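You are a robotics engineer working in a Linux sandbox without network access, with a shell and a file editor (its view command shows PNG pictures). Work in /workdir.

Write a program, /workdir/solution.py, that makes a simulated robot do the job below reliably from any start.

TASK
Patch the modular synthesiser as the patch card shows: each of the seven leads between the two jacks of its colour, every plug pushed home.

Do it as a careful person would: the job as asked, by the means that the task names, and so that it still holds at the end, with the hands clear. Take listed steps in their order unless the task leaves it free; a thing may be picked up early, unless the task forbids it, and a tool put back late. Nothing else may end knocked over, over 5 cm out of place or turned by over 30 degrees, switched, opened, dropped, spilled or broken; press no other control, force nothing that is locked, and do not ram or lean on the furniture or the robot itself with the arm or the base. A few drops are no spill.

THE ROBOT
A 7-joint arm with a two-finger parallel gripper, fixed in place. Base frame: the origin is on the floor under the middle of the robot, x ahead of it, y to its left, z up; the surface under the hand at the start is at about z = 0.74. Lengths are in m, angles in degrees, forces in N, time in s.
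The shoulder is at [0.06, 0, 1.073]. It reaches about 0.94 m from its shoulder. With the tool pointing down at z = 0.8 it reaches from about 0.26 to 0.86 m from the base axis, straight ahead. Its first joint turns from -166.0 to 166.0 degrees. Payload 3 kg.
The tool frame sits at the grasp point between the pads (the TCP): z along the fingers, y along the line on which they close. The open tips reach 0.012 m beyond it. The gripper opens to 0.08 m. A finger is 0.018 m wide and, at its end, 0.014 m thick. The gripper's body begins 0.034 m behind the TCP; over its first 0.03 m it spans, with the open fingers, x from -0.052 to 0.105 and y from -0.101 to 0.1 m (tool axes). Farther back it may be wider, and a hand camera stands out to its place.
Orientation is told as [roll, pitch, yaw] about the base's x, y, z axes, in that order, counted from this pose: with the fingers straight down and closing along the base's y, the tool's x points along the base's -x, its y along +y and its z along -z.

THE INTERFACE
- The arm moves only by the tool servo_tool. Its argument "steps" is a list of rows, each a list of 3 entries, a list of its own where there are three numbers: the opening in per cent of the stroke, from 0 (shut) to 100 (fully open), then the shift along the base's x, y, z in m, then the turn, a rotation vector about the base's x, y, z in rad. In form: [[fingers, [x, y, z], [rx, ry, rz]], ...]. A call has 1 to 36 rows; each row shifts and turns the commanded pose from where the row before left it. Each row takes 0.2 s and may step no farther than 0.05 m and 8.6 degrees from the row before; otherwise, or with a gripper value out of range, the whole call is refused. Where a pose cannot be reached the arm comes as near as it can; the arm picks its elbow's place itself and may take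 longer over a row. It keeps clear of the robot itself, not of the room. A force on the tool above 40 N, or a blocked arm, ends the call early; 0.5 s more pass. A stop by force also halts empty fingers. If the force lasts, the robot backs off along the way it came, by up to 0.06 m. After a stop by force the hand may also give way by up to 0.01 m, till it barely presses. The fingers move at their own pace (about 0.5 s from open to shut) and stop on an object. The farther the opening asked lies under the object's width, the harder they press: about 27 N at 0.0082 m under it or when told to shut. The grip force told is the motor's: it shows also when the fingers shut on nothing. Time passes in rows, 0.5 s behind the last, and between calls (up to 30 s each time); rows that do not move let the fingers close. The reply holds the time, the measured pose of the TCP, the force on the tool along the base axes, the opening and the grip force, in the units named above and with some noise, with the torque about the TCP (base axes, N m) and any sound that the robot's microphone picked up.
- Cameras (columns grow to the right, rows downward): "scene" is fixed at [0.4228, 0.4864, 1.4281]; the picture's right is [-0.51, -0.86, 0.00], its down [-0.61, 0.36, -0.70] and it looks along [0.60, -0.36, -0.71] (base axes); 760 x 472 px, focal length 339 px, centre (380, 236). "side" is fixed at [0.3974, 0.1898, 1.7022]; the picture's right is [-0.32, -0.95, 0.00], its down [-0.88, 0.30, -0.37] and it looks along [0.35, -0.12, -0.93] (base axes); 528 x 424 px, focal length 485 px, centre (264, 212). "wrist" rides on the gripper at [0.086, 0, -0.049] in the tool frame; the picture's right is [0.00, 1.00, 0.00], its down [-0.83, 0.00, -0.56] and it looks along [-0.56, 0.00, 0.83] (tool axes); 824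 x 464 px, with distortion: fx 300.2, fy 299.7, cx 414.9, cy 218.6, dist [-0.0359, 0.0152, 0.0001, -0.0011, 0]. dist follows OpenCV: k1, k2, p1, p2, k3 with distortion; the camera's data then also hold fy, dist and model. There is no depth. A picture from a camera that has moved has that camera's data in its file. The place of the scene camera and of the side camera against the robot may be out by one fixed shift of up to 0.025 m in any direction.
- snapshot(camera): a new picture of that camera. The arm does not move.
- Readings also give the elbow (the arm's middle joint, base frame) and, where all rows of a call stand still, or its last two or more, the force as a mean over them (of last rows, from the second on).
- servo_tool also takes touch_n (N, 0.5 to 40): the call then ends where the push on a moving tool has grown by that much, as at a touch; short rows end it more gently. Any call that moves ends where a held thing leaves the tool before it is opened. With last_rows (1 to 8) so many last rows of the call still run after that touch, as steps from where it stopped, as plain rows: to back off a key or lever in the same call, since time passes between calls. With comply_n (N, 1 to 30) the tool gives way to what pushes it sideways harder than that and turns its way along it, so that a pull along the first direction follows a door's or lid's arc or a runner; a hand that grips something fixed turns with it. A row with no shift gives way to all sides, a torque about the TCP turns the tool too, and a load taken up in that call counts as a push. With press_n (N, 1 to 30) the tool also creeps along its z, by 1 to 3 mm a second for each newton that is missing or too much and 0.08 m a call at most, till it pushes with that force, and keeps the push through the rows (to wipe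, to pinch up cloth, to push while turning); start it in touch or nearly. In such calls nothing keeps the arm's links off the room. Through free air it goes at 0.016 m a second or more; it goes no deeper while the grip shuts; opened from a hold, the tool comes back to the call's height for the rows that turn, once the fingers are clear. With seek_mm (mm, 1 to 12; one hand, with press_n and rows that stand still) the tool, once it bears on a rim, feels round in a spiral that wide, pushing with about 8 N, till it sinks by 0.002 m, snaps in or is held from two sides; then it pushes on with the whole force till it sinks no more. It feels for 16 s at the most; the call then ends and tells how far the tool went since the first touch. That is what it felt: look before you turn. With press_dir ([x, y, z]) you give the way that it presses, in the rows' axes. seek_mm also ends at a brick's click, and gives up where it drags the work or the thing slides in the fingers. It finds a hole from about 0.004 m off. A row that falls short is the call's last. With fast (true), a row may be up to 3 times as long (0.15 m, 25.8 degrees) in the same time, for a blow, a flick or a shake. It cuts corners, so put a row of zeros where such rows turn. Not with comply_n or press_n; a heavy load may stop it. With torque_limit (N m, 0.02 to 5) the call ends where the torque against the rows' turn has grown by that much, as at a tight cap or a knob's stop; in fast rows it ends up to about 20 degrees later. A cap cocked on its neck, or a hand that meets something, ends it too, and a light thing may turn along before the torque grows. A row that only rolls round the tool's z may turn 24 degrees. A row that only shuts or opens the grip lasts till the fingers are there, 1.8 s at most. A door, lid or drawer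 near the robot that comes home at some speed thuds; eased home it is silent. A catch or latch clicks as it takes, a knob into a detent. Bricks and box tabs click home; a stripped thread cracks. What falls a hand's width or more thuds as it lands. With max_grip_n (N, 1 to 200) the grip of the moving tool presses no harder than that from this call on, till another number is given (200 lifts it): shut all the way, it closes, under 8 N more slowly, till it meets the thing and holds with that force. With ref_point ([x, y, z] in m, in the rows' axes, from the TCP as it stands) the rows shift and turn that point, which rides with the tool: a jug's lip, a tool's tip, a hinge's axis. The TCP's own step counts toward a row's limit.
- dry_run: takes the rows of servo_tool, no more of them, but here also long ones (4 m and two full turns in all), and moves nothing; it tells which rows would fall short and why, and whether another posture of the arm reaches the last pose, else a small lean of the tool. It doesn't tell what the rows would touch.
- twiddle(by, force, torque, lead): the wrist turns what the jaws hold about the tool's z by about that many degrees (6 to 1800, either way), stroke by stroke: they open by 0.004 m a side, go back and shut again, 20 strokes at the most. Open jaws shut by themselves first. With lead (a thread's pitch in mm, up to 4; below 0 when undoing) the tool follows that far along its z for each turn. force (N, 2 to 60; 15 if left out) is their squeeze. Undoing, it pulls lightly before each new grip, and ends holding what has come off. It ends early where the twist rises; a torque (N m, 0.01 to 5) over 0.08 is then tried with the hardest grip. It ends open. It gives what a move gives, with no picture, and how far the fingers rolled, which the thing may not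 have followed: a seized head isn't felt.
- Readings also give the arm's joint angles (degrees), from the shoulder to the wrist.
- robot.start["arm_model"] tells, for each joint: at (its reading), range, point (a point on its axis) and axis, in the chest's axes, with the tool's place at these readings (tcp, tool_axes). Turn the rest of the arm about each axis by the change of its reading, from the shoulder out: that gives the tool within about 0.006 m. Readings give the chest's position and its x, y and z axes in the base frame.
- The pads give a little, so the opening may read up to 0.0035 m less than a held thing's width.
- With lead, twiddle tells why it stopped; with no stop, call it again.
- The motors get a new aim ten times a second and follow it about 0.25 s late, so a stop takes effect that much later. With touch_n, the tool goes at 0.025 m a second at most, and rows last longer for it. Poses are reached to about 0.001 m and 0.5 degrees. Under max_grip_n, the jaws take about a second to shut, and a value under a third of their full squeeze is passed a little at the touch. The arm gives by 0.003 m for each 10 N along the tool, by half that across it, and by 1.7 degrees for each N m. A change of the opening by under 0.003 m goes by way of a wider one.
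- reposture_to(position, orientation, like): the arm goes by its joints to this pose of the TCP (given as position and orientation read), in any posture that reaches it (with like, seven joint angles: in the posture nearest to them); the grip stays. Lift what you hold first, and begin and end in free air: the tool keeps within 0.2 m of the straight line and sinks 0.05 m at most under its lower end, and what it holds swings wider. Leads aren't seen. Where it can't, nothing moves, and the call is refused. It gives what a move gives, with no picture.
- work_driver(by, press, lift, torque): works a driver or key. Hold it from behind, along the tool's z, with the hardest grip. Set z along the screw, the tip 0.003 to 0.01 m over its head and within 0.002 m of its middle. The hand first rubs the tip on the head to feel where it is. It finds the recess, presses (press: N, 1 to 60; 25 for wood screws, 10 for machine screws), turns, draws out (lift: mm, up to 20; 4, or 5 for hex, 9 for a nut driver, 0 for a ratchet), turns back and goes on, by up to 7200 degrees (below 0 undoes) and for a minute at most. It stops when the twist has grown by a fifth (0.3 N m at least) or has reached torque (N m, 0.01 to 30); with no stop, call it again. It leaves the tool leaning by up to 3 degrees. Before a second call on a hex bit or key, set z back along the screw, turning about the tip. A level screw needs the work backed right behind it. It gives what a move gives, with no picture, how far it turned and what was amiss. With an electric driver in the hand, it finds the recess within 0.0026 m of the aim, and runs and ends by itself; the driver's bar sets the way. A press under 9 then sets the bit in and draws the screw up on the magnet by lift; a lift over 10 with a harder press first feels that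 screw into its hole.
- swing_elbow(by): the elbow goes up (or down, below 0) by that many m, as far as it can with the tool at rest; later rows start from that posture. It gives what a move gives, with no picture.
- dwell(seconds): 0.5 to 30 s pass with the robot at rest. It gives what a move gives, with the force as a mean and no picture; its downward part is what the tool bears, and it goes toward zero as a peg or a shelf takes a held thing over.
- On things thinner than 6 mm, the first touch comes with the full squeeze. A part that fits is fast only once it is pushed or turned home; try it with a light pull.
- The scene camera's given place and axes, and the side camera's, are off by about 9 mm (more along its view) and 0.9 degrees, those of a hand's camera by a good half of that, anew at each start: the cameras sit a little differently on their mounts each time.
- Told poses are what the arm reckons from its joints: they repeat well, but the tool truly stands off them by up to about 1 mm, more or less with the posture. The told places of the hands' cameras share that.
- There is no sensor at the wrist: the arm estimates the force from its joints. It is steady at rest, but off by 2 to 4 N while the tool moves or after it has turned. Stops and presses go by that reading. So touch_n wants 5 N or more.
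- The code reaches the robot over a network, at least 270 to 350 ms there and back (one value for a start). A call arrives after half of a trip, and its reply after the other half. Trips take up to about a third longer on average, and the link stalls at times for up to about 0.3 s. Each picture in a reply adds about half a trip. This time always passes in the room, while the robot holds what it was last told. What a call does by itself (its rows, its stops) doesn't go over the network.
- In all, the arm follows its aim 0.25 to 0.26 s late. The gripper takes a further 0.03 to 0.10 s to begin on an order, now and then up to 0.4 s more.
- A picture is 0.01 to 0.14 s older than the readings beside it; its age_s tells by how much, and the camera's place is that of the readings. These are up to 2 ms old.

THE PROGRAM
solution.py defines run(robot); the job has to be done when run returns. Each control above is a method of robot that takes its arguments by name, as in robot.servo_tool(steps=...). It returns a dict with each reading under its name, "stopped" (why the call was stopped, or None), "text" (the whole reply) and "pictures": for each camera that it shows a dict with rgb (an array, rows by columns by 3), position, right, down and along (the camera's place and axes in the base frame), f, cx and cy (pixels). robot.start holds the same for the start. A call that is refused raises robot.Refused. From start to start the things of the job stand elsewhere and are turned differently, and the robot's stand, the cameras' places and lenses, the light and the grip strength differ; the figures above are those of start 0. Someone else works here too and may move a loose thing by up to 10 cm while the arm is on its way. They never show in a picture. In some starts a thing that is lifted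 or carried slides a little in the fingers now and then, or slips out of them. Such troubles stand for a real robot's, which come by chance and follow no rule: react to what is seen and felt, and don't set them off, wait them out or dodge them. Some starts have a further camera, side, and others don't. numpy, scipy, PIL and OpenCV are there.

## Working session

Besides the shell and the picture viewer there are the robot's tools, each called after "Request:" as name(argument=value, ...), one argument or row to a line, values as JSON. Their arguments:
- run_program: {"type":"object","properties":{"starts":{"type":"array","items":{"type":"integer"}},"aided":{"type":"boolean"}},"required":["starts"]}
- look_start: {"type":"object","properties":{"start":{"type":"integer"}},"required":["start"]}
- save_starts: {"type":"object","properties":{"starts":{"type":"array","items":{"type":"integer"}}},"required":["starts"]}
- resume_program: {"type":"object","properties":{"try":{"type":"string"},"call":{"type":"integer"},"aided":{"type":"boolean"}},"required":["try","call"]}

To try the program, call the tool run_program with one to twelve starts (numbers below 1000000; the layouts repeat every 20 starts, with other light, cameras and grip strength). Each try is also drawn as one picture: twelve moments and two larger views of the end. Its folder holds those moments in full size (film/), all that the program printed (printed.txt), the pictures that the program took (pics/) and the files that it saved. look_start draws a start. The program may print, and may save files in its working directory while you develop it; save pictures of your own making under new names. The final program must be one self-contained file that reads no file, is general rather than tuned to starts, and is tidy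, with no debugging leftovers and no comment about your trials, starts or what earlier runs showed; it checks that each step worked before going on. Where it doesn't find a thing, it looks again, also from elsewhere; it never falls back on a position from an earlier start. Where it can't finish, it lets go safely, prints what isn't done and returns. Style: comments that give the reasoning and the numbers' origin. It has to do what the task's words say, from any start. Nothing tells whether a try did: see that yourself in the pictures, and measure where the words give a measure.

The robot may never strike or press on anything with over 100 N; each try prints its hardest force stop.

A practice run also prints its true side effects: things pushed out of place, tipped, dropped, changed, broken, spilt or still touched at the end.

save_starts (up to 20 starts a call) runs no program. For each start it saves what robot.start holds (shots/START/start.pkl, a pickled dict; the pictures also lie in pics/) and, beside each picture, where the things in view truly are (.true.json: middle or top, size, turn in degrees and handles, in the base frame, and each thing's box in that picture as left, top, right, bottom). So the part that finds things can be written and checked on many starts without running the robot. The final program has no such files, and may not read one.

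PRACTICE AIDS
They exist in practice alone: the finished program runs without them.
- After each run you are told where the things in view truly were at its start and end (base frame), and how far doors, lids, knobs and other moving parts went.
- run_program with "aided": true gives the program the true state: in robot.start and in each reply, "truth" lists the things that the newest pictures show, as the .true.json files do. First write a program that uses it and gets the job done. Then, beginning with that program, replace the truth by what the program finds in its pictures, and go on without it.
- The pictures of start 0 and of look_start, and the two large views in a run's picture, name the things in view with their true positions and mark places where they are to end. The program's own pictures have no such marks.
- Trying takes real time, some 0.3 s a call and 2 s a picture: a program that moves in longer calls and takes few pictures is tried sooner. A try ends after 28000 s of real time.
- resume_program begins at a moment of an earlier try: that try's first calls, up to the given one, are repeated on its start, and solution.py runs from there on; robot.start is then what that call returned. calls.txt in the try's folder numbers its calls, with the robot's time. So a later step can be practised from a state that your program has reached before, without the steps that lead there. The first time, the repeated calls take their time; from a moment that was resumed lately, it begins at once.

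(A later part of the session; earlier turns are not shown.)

```bash
cd /workdir; cat dev/src/70_job.py
```

```text
# ---------------------------------------------------------------- the job

TRAVEL_Z = TABLE_Z + 0.24       # the hand clears the plugged leads' arches
HANG_Z = TABLE_Z + 0.50         # a hanging lead clears the synthesiser

# Camera places in the panel's frame (mm), with the hand's yaw from the panel's and its lean.
CARD_STATIONS = [(0, -300, 330, 0, -27), (-60, -220, 300, -10, -30), (60, -220, 300, 10, -30)]
CLOSE_STATIONS = [(-100, -120, 170, -45, 5), (0, -120, 170, 0, 10), (100, -120, 170, 45, 5), (0, -170, 100, 0, -20)]
TABLE_STATIONS = [(260, -80, 310, -30, 10), (200, -230, 330, -20, 20), (0, -250, 300, 0, 30),
                  (-200, -230, 330, 20, 20), (-260, -80, 310, 30, 10)]
CHECK_STATIONS = [(-130, -230, 170, -10, -10), (0, -230, 170, 0, -10), (130, -230, 170, 10, -10)]
HOME_STATION = (0, -250, 280, 0, 20)

# Where the pin is tried, in mm aside of and beyond the jack's reckoned place.  The mouth guides it in
# from about 1.5 mm off.  The pads centre the plug from the sides, so the doubt is greatest straight ahead.
POKES = [(0, 0), (0, -2.2), (0, 2.2), (1.9, -1.1), (-1.9, -1.1), (1.9, 1.1), (-1.9, 1.1), (0, -4.4), (0, 4.4),
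         (0, -6.6), (0, 6.6)]

# Where the pin begins and ends a stroke across a jack, in mm beyond it.  A cable springs back from a short
# stroke; the way to the front is free for a long one, while knobs or plugs stand 34 mm behind a jack.
STROKES = [(12, -50), (-14, 18), (12, -50)]

ROUNDS, STEPS = 3, 12           # a lead needs two steps when all goes well
FETCHES = 5                     # goes at a second plug, before the first is pulled out again


class Job:
    def __init__(self, robot):
        self.arm = Arm(robot)
        self.start_pictures = robot.start['pictures']
        self.panel = self.table = self.grey = self.patch = None
        self.seated = {}                        # jack: the colour that is in it
        self.failed_grips = []
        self.lanes_tried = []
        self.proud = set()                      # jacks whose plugs would not go home
        self.carried = None                     # the colour in the fingers, and the grip it was taken with
        self.held = None
        self.trouble = 'none'                   # the last mishap
        self.disturbed = False                  # whether one may have changed the patch since it was last inspected
        self.crossed = {}                       # the leads that touched the last one taken, and where they lay
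        self.fetches = dict.fromkeys(COLOURS, 0)                  # how often the hand has gone for its second plug
        self.searches = dict.fromkeys(COLOURS, 0)                 # how often it has been sought in vain

    # ------------------------------------------------------------ looking

    def station(self, u, v, height, yaw, lean):
        pose = Pose.placing(WRIST_CAMERA, self.panel.world(np.array([u, v, height]) * MM), self.panel.yaw + yaw, lean)
        return within_reach(pose)

    def look_from(self, station):
        self.arm.move(self.station(*station))
        return self.arm.look()

    def map_table(self):
        self.table.renew(self.arm.look(), self.arm.tool, self.seated)

    def panel_guesses(self):
        """The likeliest places of the synthesiser: in the first pictures, then in a look around from high up."""
        spotted = [spot_panel(View(picture)) for picture in self.start_pictures.values()]
        yield from sorted(spotted, key=lambda found: -found[0])
        for azimuth in (0, -40, 40):
            self.arm.settle(Pose(raised(0.5 * heading(azimuth), TABLE_Z + 0.4), azimuth, 0))
            yield spot_panel(self.arm.look())

    def find_synthesiser(self):
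        """Places the panel to a fraction of a millimetre, and the camera on its mount with it."""
        for score, self.panel in self.panel_guesses():
            if score < 0.5 or not self.arm.reaches(self.station(*CARD_STATIONS[0])):
                continue
            overview = self.look_from(CARD_STATIONS[0])
            score, self.panel = spot_panel(overview)
            print('overview', score)  #D
            if score < 0.5:
                continue
            views = [self.look_from(station) for station in CLOSE_STATIONS]
            self.panel, mount, counts = calibrate(views + [overview], self.panel)
            print('panel', self.panel.origin, self.panel.yaw, counts)  #D
            if min(counts) > len(LANDMARKS) / 3:
                self.arm.mount = mount
                self.grey = measure_grey([view.mounted(mount) for view in views], self.panel)
                return
        raise Mishap('the synthesiser was not found')

    def find_card(self):
        for station in CARD_STATIONS:
            view = self.look_from(station)
            card = spot_card(view, self.panel)
            self.patch = read_card(view, card, self.grey)
            print('card', self.patch)  #D
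            if self.patch:
                return card
        raise Mishap('the patch card could not be read')

    def tour_table(self, stations):
        self.go_home()
        for station in stations:
            self.arm.move(self.station(*station))
            self.map_table()

    def survey(self):
        self.arm.opening = APPROACH_OPENING
        self.find_synthesiser()
        self.table = Table(self.panel, self.find_card(), self.grey)
        self.tour_table(TABLE_STATIONS)
        self.table.find_edges()
        print('table', self.table.top.origin, self.table.top.yaw, self.table.half_size)  #D

    def look_from_home(self):
        """Maps the table in front of the synthesiser, once no lead hangs on the hand."""
        arm = self.arm
        for _ in range(3):
            self.go_home()
            view = arm.look()
            if not is_draped(view, arm.tool, self.grey):
                break
            print('MISHAP draped')  #D
            # It rests on the ledge above a pad, and slides off when that finger is uppermost.
            low = Pose(raised(arm.pose.position, TABLE_Z + 0.12), self.panel.yaw, 0)
            arm.opening = STROKE
            arm.move(low, *[Pose(low.position, low.yaw, 0, roll) for roll in (60, -60)], low)
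            arm.opening = APPROACH_OPENING
        else:
            raise Mishap('a lead hangs on the hand')
        self.table.renew(view, arm.tool, self.seated)

    def go_home(self):
        """Up and in front of the synthesiser."""
        arm, home = self.arm, self.station(*HOME_STATION)
        pose = arm.pose
        if pose.position[2] < TRAVEL_Z:
            arm.move(within_reach(pose.at_height(TRAVEL_Z)) if pose.lean > -40 else
                     Pose(raised((pose.position + home.position) / 2, TRAVEL_Z), pose.yaw, -35))
        arm.settle(home)

    # ------------------------------------------------------------ taking hold

    def best_grip(self, colour, planned=None, loyalty=0.0):
        def cost(grip):
            return (grip.cost + sum(2.0 for failed in self.failed_grips if grip.is_like(failed, 20 * MM))
                    - (loyalty if planned and grip.is_like(planned, 12 * MM) else 0.0))

        grips = possible_grips(self.table, colour, self.seated)
        if min(map(cost, grips), default=np.inf) > 7 and not self.plugged(colour):
            grips += cable_grips(self.table, colour, self.seated)
        for grip in sorted(grips, key=cost)[:12]:
            if self.arm.reaches(*self.way_to(grip), grip.pose):
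                return grip
            self.failed_grips += [grip] * 3
        return None

    def way_to(self, grip):
        """To the hover over a grip: by way of a height at which the hand can turn above everything."""
        pose = self.arm.pose
        if norm(pose.position - grip.hover.position) < 0.02 and norm(pose.angles - grip.hover.angles) < 25:
            return [grip.hover]
        way = [pose.at_height(max(pose.position[2], TABLE_Z + 0.19)), grip.hover.at_height(TABLE_Z + 0.19)]
        return [within_reach(above) for above in way] + [grip.hover]

    def close_in(self, colour):
        """Hovers over the best grip and returns it as seen from there, or None if there is none.

        A close look places a lead better, and shows whether it has been moved meanwhile.
        """
        grip = self.best_grip(colour)
        for looks in range(1, 6):
            if grip is None:
                return None
            print('grip', colour, 'ready' if grip.ready else 'barrel' if grip.shape is PLUG else 'cable', (self.panel.local(grip.piece.origin) / MM).round(), (grip.pose.angles - (self.panel.yaw, 0, 0)).round(), round(grip.cost, 1))  #D
            self.arm.move(*self.way_to(grip))
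            self.map_table()
            planned, grip = grip, self.best_grip(colour, grip, loyalty=looks)
            if grip and grip.is_like(planned, 12 * MM):
                return grip
            moved = norm(grip.piece.origin - planned.piece.origin) if grip else np.inf
            # A plug with its tail in the air shows up to 12 mm off from a low camera; a steep view settles it.
            if looks > 1 and moved < (12 * MM if planned.pose.lean >= 0 else 4 * MM):
                self.arm.move(*self.way_to(grip))
                return grip
            if looks > 1 or moved > 20 * MM:
                self.failed_grips.append(planned)       # what is not on the table shows elsewhere from each side
        raise Mishap('no steady grip')

    def take(self, colour, grip):
        arm = self.arm
        self.failed_grips.append(grip)
        arm.opening = grip.opening
        arm.move(grip.above, grip.pose.shifted(14 * MM * UP), step=0.02)
        arm.feel(14, *[grip.pose.shifted(short * MM * UP) for short in (4, 3, 2, 1, 0)], step=4.5 * MM)
        leeway = 4.5 * MM if grip.shape is PLUG and not grip.ready else 2.5 * MM
        if arm.tool.origin[2] > grip.pose.position[2] + leeway:
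            raise Mishap('the fingers came down on something')
        arm.fingers(0.0)
        self.carried = colour, grip
        # The barrel's front lay on the table; the cable may have held its tail up by 15 degrees or so.
        front = arm.tool.local(raised(grip.pose.position - GRIP_BEHIND_FRONT * heading(grip.pose.yaw), LYING_Z))
        self.held = Held(front @ PLUG_AXIS, front @ PLUG_BELOW, grip.pose.lean - PLUG_LEAN + 6)
        arm.move(arm.pose.shifted(0.02 * UP), step=0.01)
        if not (arm.holds_barrel if grip.ready else 1 * MM < arm.width < 10.5 * MM):
            raise Mishap('the fingers did not get the lead alone')
        if grip.ready and not self.measure_taken(colour):
            raise Mishap('no plug stands out between the pads')
        self.failed_grips.pop()
        self.crossed = {other: self.table.lead(other) for other in self.table.crossing(colour)
                        if other not in self.seated.values()}
        print('crossing', set(self.crossed))  #D
        for moved in [colour, *self.crossed]:
            self.table.forget(moved)

    def measure_taken(self, colour):
        """Measures a plug that has just been lifted, and tells whether it stands out between the pads."""
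        view, tool = self.arm.look(), self.arm.tool
        edge = find_barrel_end(view, tool, colour, self.grey, self.held.below)
        if edge is None:
            return False
        level = self.arm.pose.lean - PLUG_LEAN  # its front is still level with where it lay; its tail can't be lower
        _, self.held = fit_held(view, tool, edge, self.held, 0.0, level, 0.5 * MM, 15, level - 2)
        print('held', colour, round(self.held.edge / MM, 1), round(self.held.below / MM, 1), round(self.held.tilt, 1))  #D
        return self.held.stands_out

    def measure_held(self, colour, tilt_spread):
        """Follows the plug as it slides or pivots between the pads, and tells whether it was seen."""
        if not self.arm.holds_barrel:
            raise Mishap('no barrel sits between the pads')
        view, tool, held = self.arm.look(), self.arm.tool, self.held
        edge = find_barrel_end(view, tool, colour, self.grey, held.below)
        # A cable that crosses the view hides the barrel's end or fakes another; the whole outline decides.
        score, fitted = max((fit_held(view, tool, front, held, norm(held.front - held.pivot), held.tilt, 0.1 * MM,
                                      tilt_spread) for front in (held.edge, edge) if front), key=lambda fit: fit[0])
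        if edge is None and score < 1.0:        # a plug in full view scores 1.0 to 1.5
            print('held', colour, 'unseen')  #D
            return False
        self.held = fitted
        print('held', colour, round(self.held.edge / MM, 1), round(self.held.below / MM, 1), round(self.held.tilt, 1), 'from', round(held.edge / MM, 1), round(held.below / MM, 1), round(held.tilt, 1), round(score, 2))  #D
        return True

    # ------------------------------------------------------------ moving a lead

    def crowding(self, start, end, width, cover=None):
        """Area (square mm) of all leads, or of this cover, in a lane on the table."""
        lane = Frame.facing(start, bearing(end - start))
        spots = lane.world(Grid((-width / 2, width / 2), (0, norm(end - start)), 2 * MM).points())
        return 4 * self.table.sample(self.table.covered * self.table.on_top if cover is None else cover, spots).sum()

    def awkwardness(self, colour, plug):
        """The cost of taking a plug from where it is to be laid, given that it may miss that place a little."""
        return (min(hindrance(Grip.on_plug(plug), self.table, colour, self.seated), 20)
                + self.crowding(plug.world([0, -0.04, 0]), plug.world([0, 0.04, 0]), 0.09) / 150
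                + 100 * max(0, self.table.overhang(plug.origin) + 0.06))

    def landing(self, colour, jack):
        """Where the free plug of a lead in this jack is best laid: far enough out for the leaning
        hand to clear the case, and near enough for the cable to stay slack."""
        anchor = raised(self.panel.world(jack_point(jack)), LYING_Z)
        plugs = [(abs(angle) / 25 + abs(distance - 0.22) * 40,
                  Frame.facing(anchor - distance * heading(self.panel.yaw + angle), self.panel.yaw + angle))
                 for angle in range(-42, 43, 7) for distance in (0.18, 0.2, 0.22, 0.235)]
        return min(plugs, key=lambda entry: entry[0] + self.awkwardness(colour, entry[1]))[1]

    def lane(self, jack):
        """Where the free plug is landed before its mate goes into this jack.

        The cable's arch then drags it in, to between 0.1 and 0.19 m from the jack and a little to the left.
        """
        anchor = raised(self.panel.world(jack_point(jack)), LYING_Z)

        def place(angle, distance):
            return anchor - distance * heading(self.panel.yaw + angle)

        def cost(angle):
            # Where a lane has left the free plug out of reach, its neighbours would do so too.
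            tried = sum(max(0, 3 - abs(angle - other) / 14) for at, other in self.lanes_tried if at == jack)
            return (abs(angle + 7) / 25 + tried
< truncated lines 275-438 >
...5, 0]), 0.145, swung),
                       self.over(np.array([u, 0.085, 0]), 0.085, swung),
                       self.over(target, 0.07, swung - 10), self.over(target, 0.04, self.plug_yaw(jack)))

    def come_down(self, jack, *way):
        """Follows the way to above the jack, beginning with the hand turned aside.

        The hand leans far enough only with the wrist folded over.  It folds as the hand
        turns back, provided that the elbow is up and has not followed the hand aside.
        """
        arm, joints = self.arm, self.arm.reading['joint angles']
        if joints[4] < 60 or abs(joints[2]) > 70:
            if not arm.reposture(arm.pose, [bearing(arm.pose.position - SHOULDER), 5, 0, 148, 85, 25, -120]):
                arm.raise_elbow()
            print('fold', np.round(joints), np.round(arm.reading['joint angles']))  #D
        arm.move(*way, step=0.03)
        if not arm.reaches(self.over(jack_point(jack), -20 * MM, self.plug_yaw(jack))):
            raise Mishap('the hand cannot lean far enough over the jack')

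    def insert(self, colour, jack):
        """Feels for the jack with the pin, and pushes the plug home."""
        arm, pokes, strokes = self.arm, list(POKES), list(STROKES)
        self.measure_held(colour, 3)
        arm.snapped = False
        while pokes:
            if not self.held.stands_out:
                raise Mishap('the plug has slid between the pads')
            offset = Frame.facing((0, 0, 0), self.plug_yaw(jack)).world(np.append(pokes[0], 0) * MM)
            entered, unloaded = self.poke(jack, offset)
            if entered and self.push_home(colour, jack, offset / 2, unloaded):
                self.seated[jack] = colour
                self.leave_plug()
                return
            if entered and not strokes:
                break
            if not entered:
                del pokes[0]
            if strokes and (entered or len(pokes) == len(POKES) // 2):
                self.brush(jack, strokes.pop(0))
            else:
                arm.move(self.over(jack_point(jack), 12 * MM, self.plug_yaw(jack)).shifted(offset), step=0.005)
            self.measure_held(colour, 4)
        raise Mishap('the plug did not go into its jack')

    def poke(self, jack, offset):
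        """Lowers the pin along its own axis.  Returns whether it entered, and the load on the tool before."""
        arm, mouth = self.arm, self.over(jack_point(jack), 0.0, self.plug_yaw(jack)).shifted(offset)
        axis = mouth.frame.axes @ self.held.axis
        if arm.tool.origin[2] > mouth.position[2] + 7 * MM:
            arm.move(mouth.shifted(-10 * MM * axis), step=0.015)
        arm.move(mouth.shifted(-3 * MM * axis), step=0.003)
        unloaded = arm.load
        arm.feel(11, mouth.shifted(7.5 * MM * axis[2] ** 4 * axis))      # a slanting pin wedges sooner
        depth = mouth.position[2] - arm.tool.origin[2]
        print('poke', *(offset[:2] / MM).round(1), round(depth / MM, 1), round(arm.load - unloaded), round(np.degrees(np.arccos(min(1, -axis[2])))))  #D
        return depth > 2.5 * MM, unloaded

    def brush(self, jack, stroke):
        """Strokes across a jack with the pin: a cable that lies there would be caught under the barrel."""
        arm, yaw = self.arm, self.plug_yaw(jack)
        begin, end = (self.over(jack_point(jack), 2.5 * MM, yaw).shifted(ahead * MM * heading(yaw)) for ahead in stroke)
        print('brush', stroke)  #D
        arm.move(arm.pose.at_height(begin.position[2] + 10 * MM), step=0.005)
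        arm.move(arm.pose.shifted(0.02 * UP), begin.shifted(0.03 * UP), step=0.015)
        arm.feel(8, begin, step=4 * MM)
        arm.feel(8, end, step=4 * MM)

    def leave_plug(self):
        """Opens the fingers just enough to pass between the neighbours, and backs out."""
        arm = self.arm
        arm.fingers(14 * MM)
        self.carried = None
        arm.move(arm.pose.backed(0.03), arm.pose.backed(0.05).shifted(0.04 * UP), step=0.015)
        arm.opening = APPROACH_OPENING

    def push_home(self, colour, jack, offset, unloaded):
        """Pushes a plug whose pin has entered the jack, and tells whether it snapped in.

        That takes 9 N, but it jams when 4 degrees askew.  With its pin in the jack it pivots easily
        between the pads, so it stands upright when they are straight above the jack.
        """
        arm, mouth = self.arm, self.panel.world(jack_point(jack))
        entered = arm.pose
        upright = Pose.placing(self.held.pivot, mouth + offset, *entered.angles).at_height(entered.position[2])
        if norm(upright.position - entered.position) > 2.5 * MM:
            arm.ease(unloaded + 3)
            arm.feel(15, upright)
        self.held = self.held.straightened(entered.lean + PLUG_LEAN)
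        for sway in (0, 2, -2, 4, -4):
            arm.press(13, upright.shifted(sway * MM * heading(entered.yaw)))
            gap = arm.tool.world(self.held.front)[2] - PANEL_Z
            print('push', sway, 'snap' * arm.snapped or '-', round(gap / MM, 1), round(arm.load - unloaded), round((arm.tool.origin - upright.position) @ heading(entered.yaw) / MM, 1))  #D
            if arm.snapped or gap < -3 * MM or arm.tool.origin[2] < PANEL_Z + 15.5 * MM:    # fingertips on the panel
                break
        arm.ease(unloaded)
        if not arm.snapped and gap < -3 * MM:
            raise Mishap('the plug has given way between the pads')
        if (not arm.snapped or abs(sway) > 2) and self.measure_held(colour, 3):     # it jams, or did till the last
            gap = arm.tool.world(self.held.front)[2] - PANEL_Z
            if gap < 6 * MM:                    # it is so far in that it stands by itself, and upright
                arm.fingers(14 * MM)
                self.grip_standing(jack, gap)
                arm.press(13, arm.pose)
                print('push', 'regrip', 'snap' * arm.snapped or '-', round(gap / MM, 1))  #D
                arm.ease(unloaded)
        return arm.snapped

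    def grip_standing(self, jack, gap):
        """Shuts the fingers on a plug that stands in a jack, this far short of home."""
        self.held = Held(GRIP_BEHIND_FRONT, 8 * MM, 0.0)
        if self.arm.feel(15, self.over(jack_point(jack), gap - PIN_LENGTH, self.arm.pose.yaw), step=4 * MM):
            raise Mishap('something keeps the fingers from a standing plug')
        self.arm.fingers(0.0)
        if not self.arm.holds_barrel:
            raise Mishap('the fingers did not get the standing plug')

    def approach_standing(self, jack):
        """Brings the open fingers to just before a plug that stands in a jack."""
        self.go_home()
        self.held = Held(GRIP_BEHIND_FRONT, 8 * MM, 0.0)
        point, yaw = jack_point(jack), self.plug_yaw(jack)
        self.arm.move(self.over(point - (0, 0.06, 0), 0.13, self.panel.yaw + 55))
        self.come_down(jack, self.over(point, 0.02, yaw + 15).backed(0.07), self.over(point, -5 * MM, yaw).backed(0.03))

    def unplug(self, colour, jack):
        self.approach_standing(jack)
        self.grip_standing(jack, 0.0)
        self.arm.move(self.arm.pose.shifted(0.03 * UP), step=0.003)
        self.arm.popped = False
        self.measure_held(colour, 5)
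        del self.seated[jack]
        self.carried = colour, Grip.on_plug(self.panel)
        self.table.forget(colour)

    def push_standing(self, jack, gap):
        self.approach_standing(jack)
        self.grip_standing(jack, gap)
        unloaded = self.arm.load
        self.arm.press(13, self.arm.pose)
        self.arm.ease(unloaded)
        self.leave_plug()

    def inspect(self):
        """Looks at every jack of the patch, notes what is in it, and pushes home what stands proud."""
        self.arm.popped = self.disturbed = False
        for pushes_left in (2, 1, 0):
            self.go_home()
            views = [self.look_from(station) for station in CHECK_STATIONS]
            gaps = {(jack, colour): standing_gap(views, self.panel.world(jack_point(jack)), colour, self.grey)
                    for colour, jacks in self.patch.items() for jack in jacks}
            print('check', *['-' if gap is None else round(gap / MM, 1) for gap in gaps.values()])  #D
            # Seated plugs read up to 1.5 mm.  One that wasn't heard to snap in gets a push all the same.
            loose = {jack: gap for (jack, _), gap in gaps.items()
                     if gap is not None and (gap > 2.5 * MM or jack not in self.seated)}
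            self.seated = {jack: colour for (jack, colour), gap in gaps.items() if gap is not None}
            self.proud = set(loose)
            if not (loose and pushes_left):
                return
            for jack, gap in loose.items():
                self.push_standing(jack, max(gap, 0.0))

    # ------------------------------------------------------------ the whole

    def plugged(self, colour):
        """The jack of a half-patched lead, or None."""
        return next((jack for jack in self.patch[colour] if jack in self.seated), None)

    def missing(self):
        """The leads that are not yet in both their jacks, in the order of their back jacks from the left."""
        colours = [colour for colour, jacks in self.patch.items() if not all(jack in self.seated for jack in jacks)]
        return sorted(colours, key=lambda colour: self.patch[colour][0][1])

    def find_grip(self, colour):
        """Looks at the lead afresh, and all over the table if no grip shows there."""
        seen = self.table.points[self.table.cover(colour) > 0.5]
        if len(seen) and not self.plugged(colour):
            middle = np.median(seen, axis=0)
            if norm(self.panel.local(middle)[:2] - (0, -0.22)) > 0.16:
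                self.tour_table([min(TABLE_STATIONS, key=lambda at: norm((self.station(*at).position - middle)[:2]))])
        grip = self.close_in(colour)
        if grip is None:
            print('look', colour)  #D
            self.tour_table(TABLE_STATIONS)
            grip = self.close_in(colour)
        return grip

    def start_lead(self, colour, first):
        grip = self.find_grip(colour)
        if grip is None:
            self.searches[colour] += 1
            raise Mishap(f'the {colour} lead is not in sight, or not within reach')
        self.take(colour, grip)
        if not grip.ready:
            self.lay_out(colour, grip)
        else:
            self.carry_first(first)
            self.insert(colour, first)

    def finish_lead(self, colour, first, second):
        self.fetches[colour] += 1
        rider = self.rider(first)
        if rider:
            print('rider', rider)  #D
            self.pull_off(rider, first)
            return
        grip = self.find_grip(colour)
        if grip is None:
            self.fetches[colour] = FETCHES
            return
        self.take(colour, grip)
        if not grip.ready:
            self.draw_out(colour, grip, first)
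        else:
            self.carry_second(first, second)
            self.insert(colour, second)

    def advance(self, colour):
        """Does the next thing that the lead needs."""
        first, second = sorted(self.patch[colour], key=lambda jack: ROW_V[jack[0]])
        self.look_from_home()
        if not self.plugged(colour):
            self.fetches[colour] = 0
            self.start_lead(colour, first)
        elif first in self.seated and self.fetches[colour] < FETCHES:
            self.finish_lead(colour, first, second)
        else:                                   # the free end is out of the hand's reach: begin again
            self.unplug(colour, self.plugged(colour))
            self.fetches[colour] = 0
            self.carry_first(first)
            self.insert(colour, first)

    def recover(self):
        """After a mishap: lays down whatever is in the fingers, and frees the arm."""
        arm = self.arm
        for _ in range(3):
            try:
                if self.carried and arm.width > 1 * MM and arm.pose.position[2] > TABLE_Z + 0.045:
                    self.set_down()
                elif self.over_panel():
                    self.leave_plug()
                else:
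                    arm.fingers(APPROACH_OPENING)
                self.carried = None
                self.go_home()
                return
            except Mishap as mishap:
                print('MISHAP in recover', mishap)  #D
                self.trouble = str(mishap)
                arm.unwind(TRAVEL_Z)
        arm.fingers(APPROACH_OPENING)
        self.carried = None

    def attempt(self, step, *arguments):
        """Runs a step and tells whether it went as planned."""
        try:
            step(*arguments)
            return True
        except Mishap as mishap:
            print('MISHAP', *arguments, mishap)  #D
            self.trouble = str(mishap)
            self.disturbed |= self.over_panel()
            self.recover()
            return False

    def patch_leads(self):
        """Works through the missing leads, each till it is in or has had its share of steps."""
        steps_left = dict.fromkeys(self.patch, STEPS)
        while any(steps_left[colour] for colour in self.missing()):
            colour = next(colour for colour in self.missing() if steps_left[colour])
            print('=====', colour, len(self.seated))  #D
            self.attempt(self.advance, colour)
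            # A lead that shows no grip may be under others, and will be free when those are in.
            steps_left[colour] = max(0, steps_left[colour] - 1) if self.searches[colour] < 2 else 0
            if self.arm.popped or self.disturbed:
                print('MISHAP pop' * self.arm.popped)  #D
                self.attempt(self.inspect)
        self.searches = dict.fromkeys(COLOURS, 0)

    def run(self):
        for _ in range(2):
            try:
                self.survey()
                break
            except Mishap as mishap:
                print('MISHAP survey', mishap)  #D
                self.trouble = str(mishap)
                self.arm.unwind(TRAVEL_Z)
        else:
            print(f'Not done: no lead is patched, because {self.trouble}.')
            return
        for _ in range(ROUNDS):
            self.patch_leads()
            checked = self.attempt(self.inspect)
            if checked and not self.missing():
                break
        self.attempt(self.go_home)
        self.report(checked)

    def report(self, checked):
        faults = [f'the {colour} lead is not in both its jacks' for colour in self.missing()]
        faults += [f'a {self.seated[jack]} plug is not fully home' for jack in self.proud if jack in self.seated]
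        faults += ['the last look at the plugs failed'] * (not checked)
        print('seated', len(self.seated), self.proud)  #D
        if faults:
            print(f"Not done: {'; '.join(faults)}. The last trouble: {self.trouble}.")
        else:
            print('All seven leads are patched as the card shows, and every plug is home.')


def run(robot):
    Job(robot).run()
```

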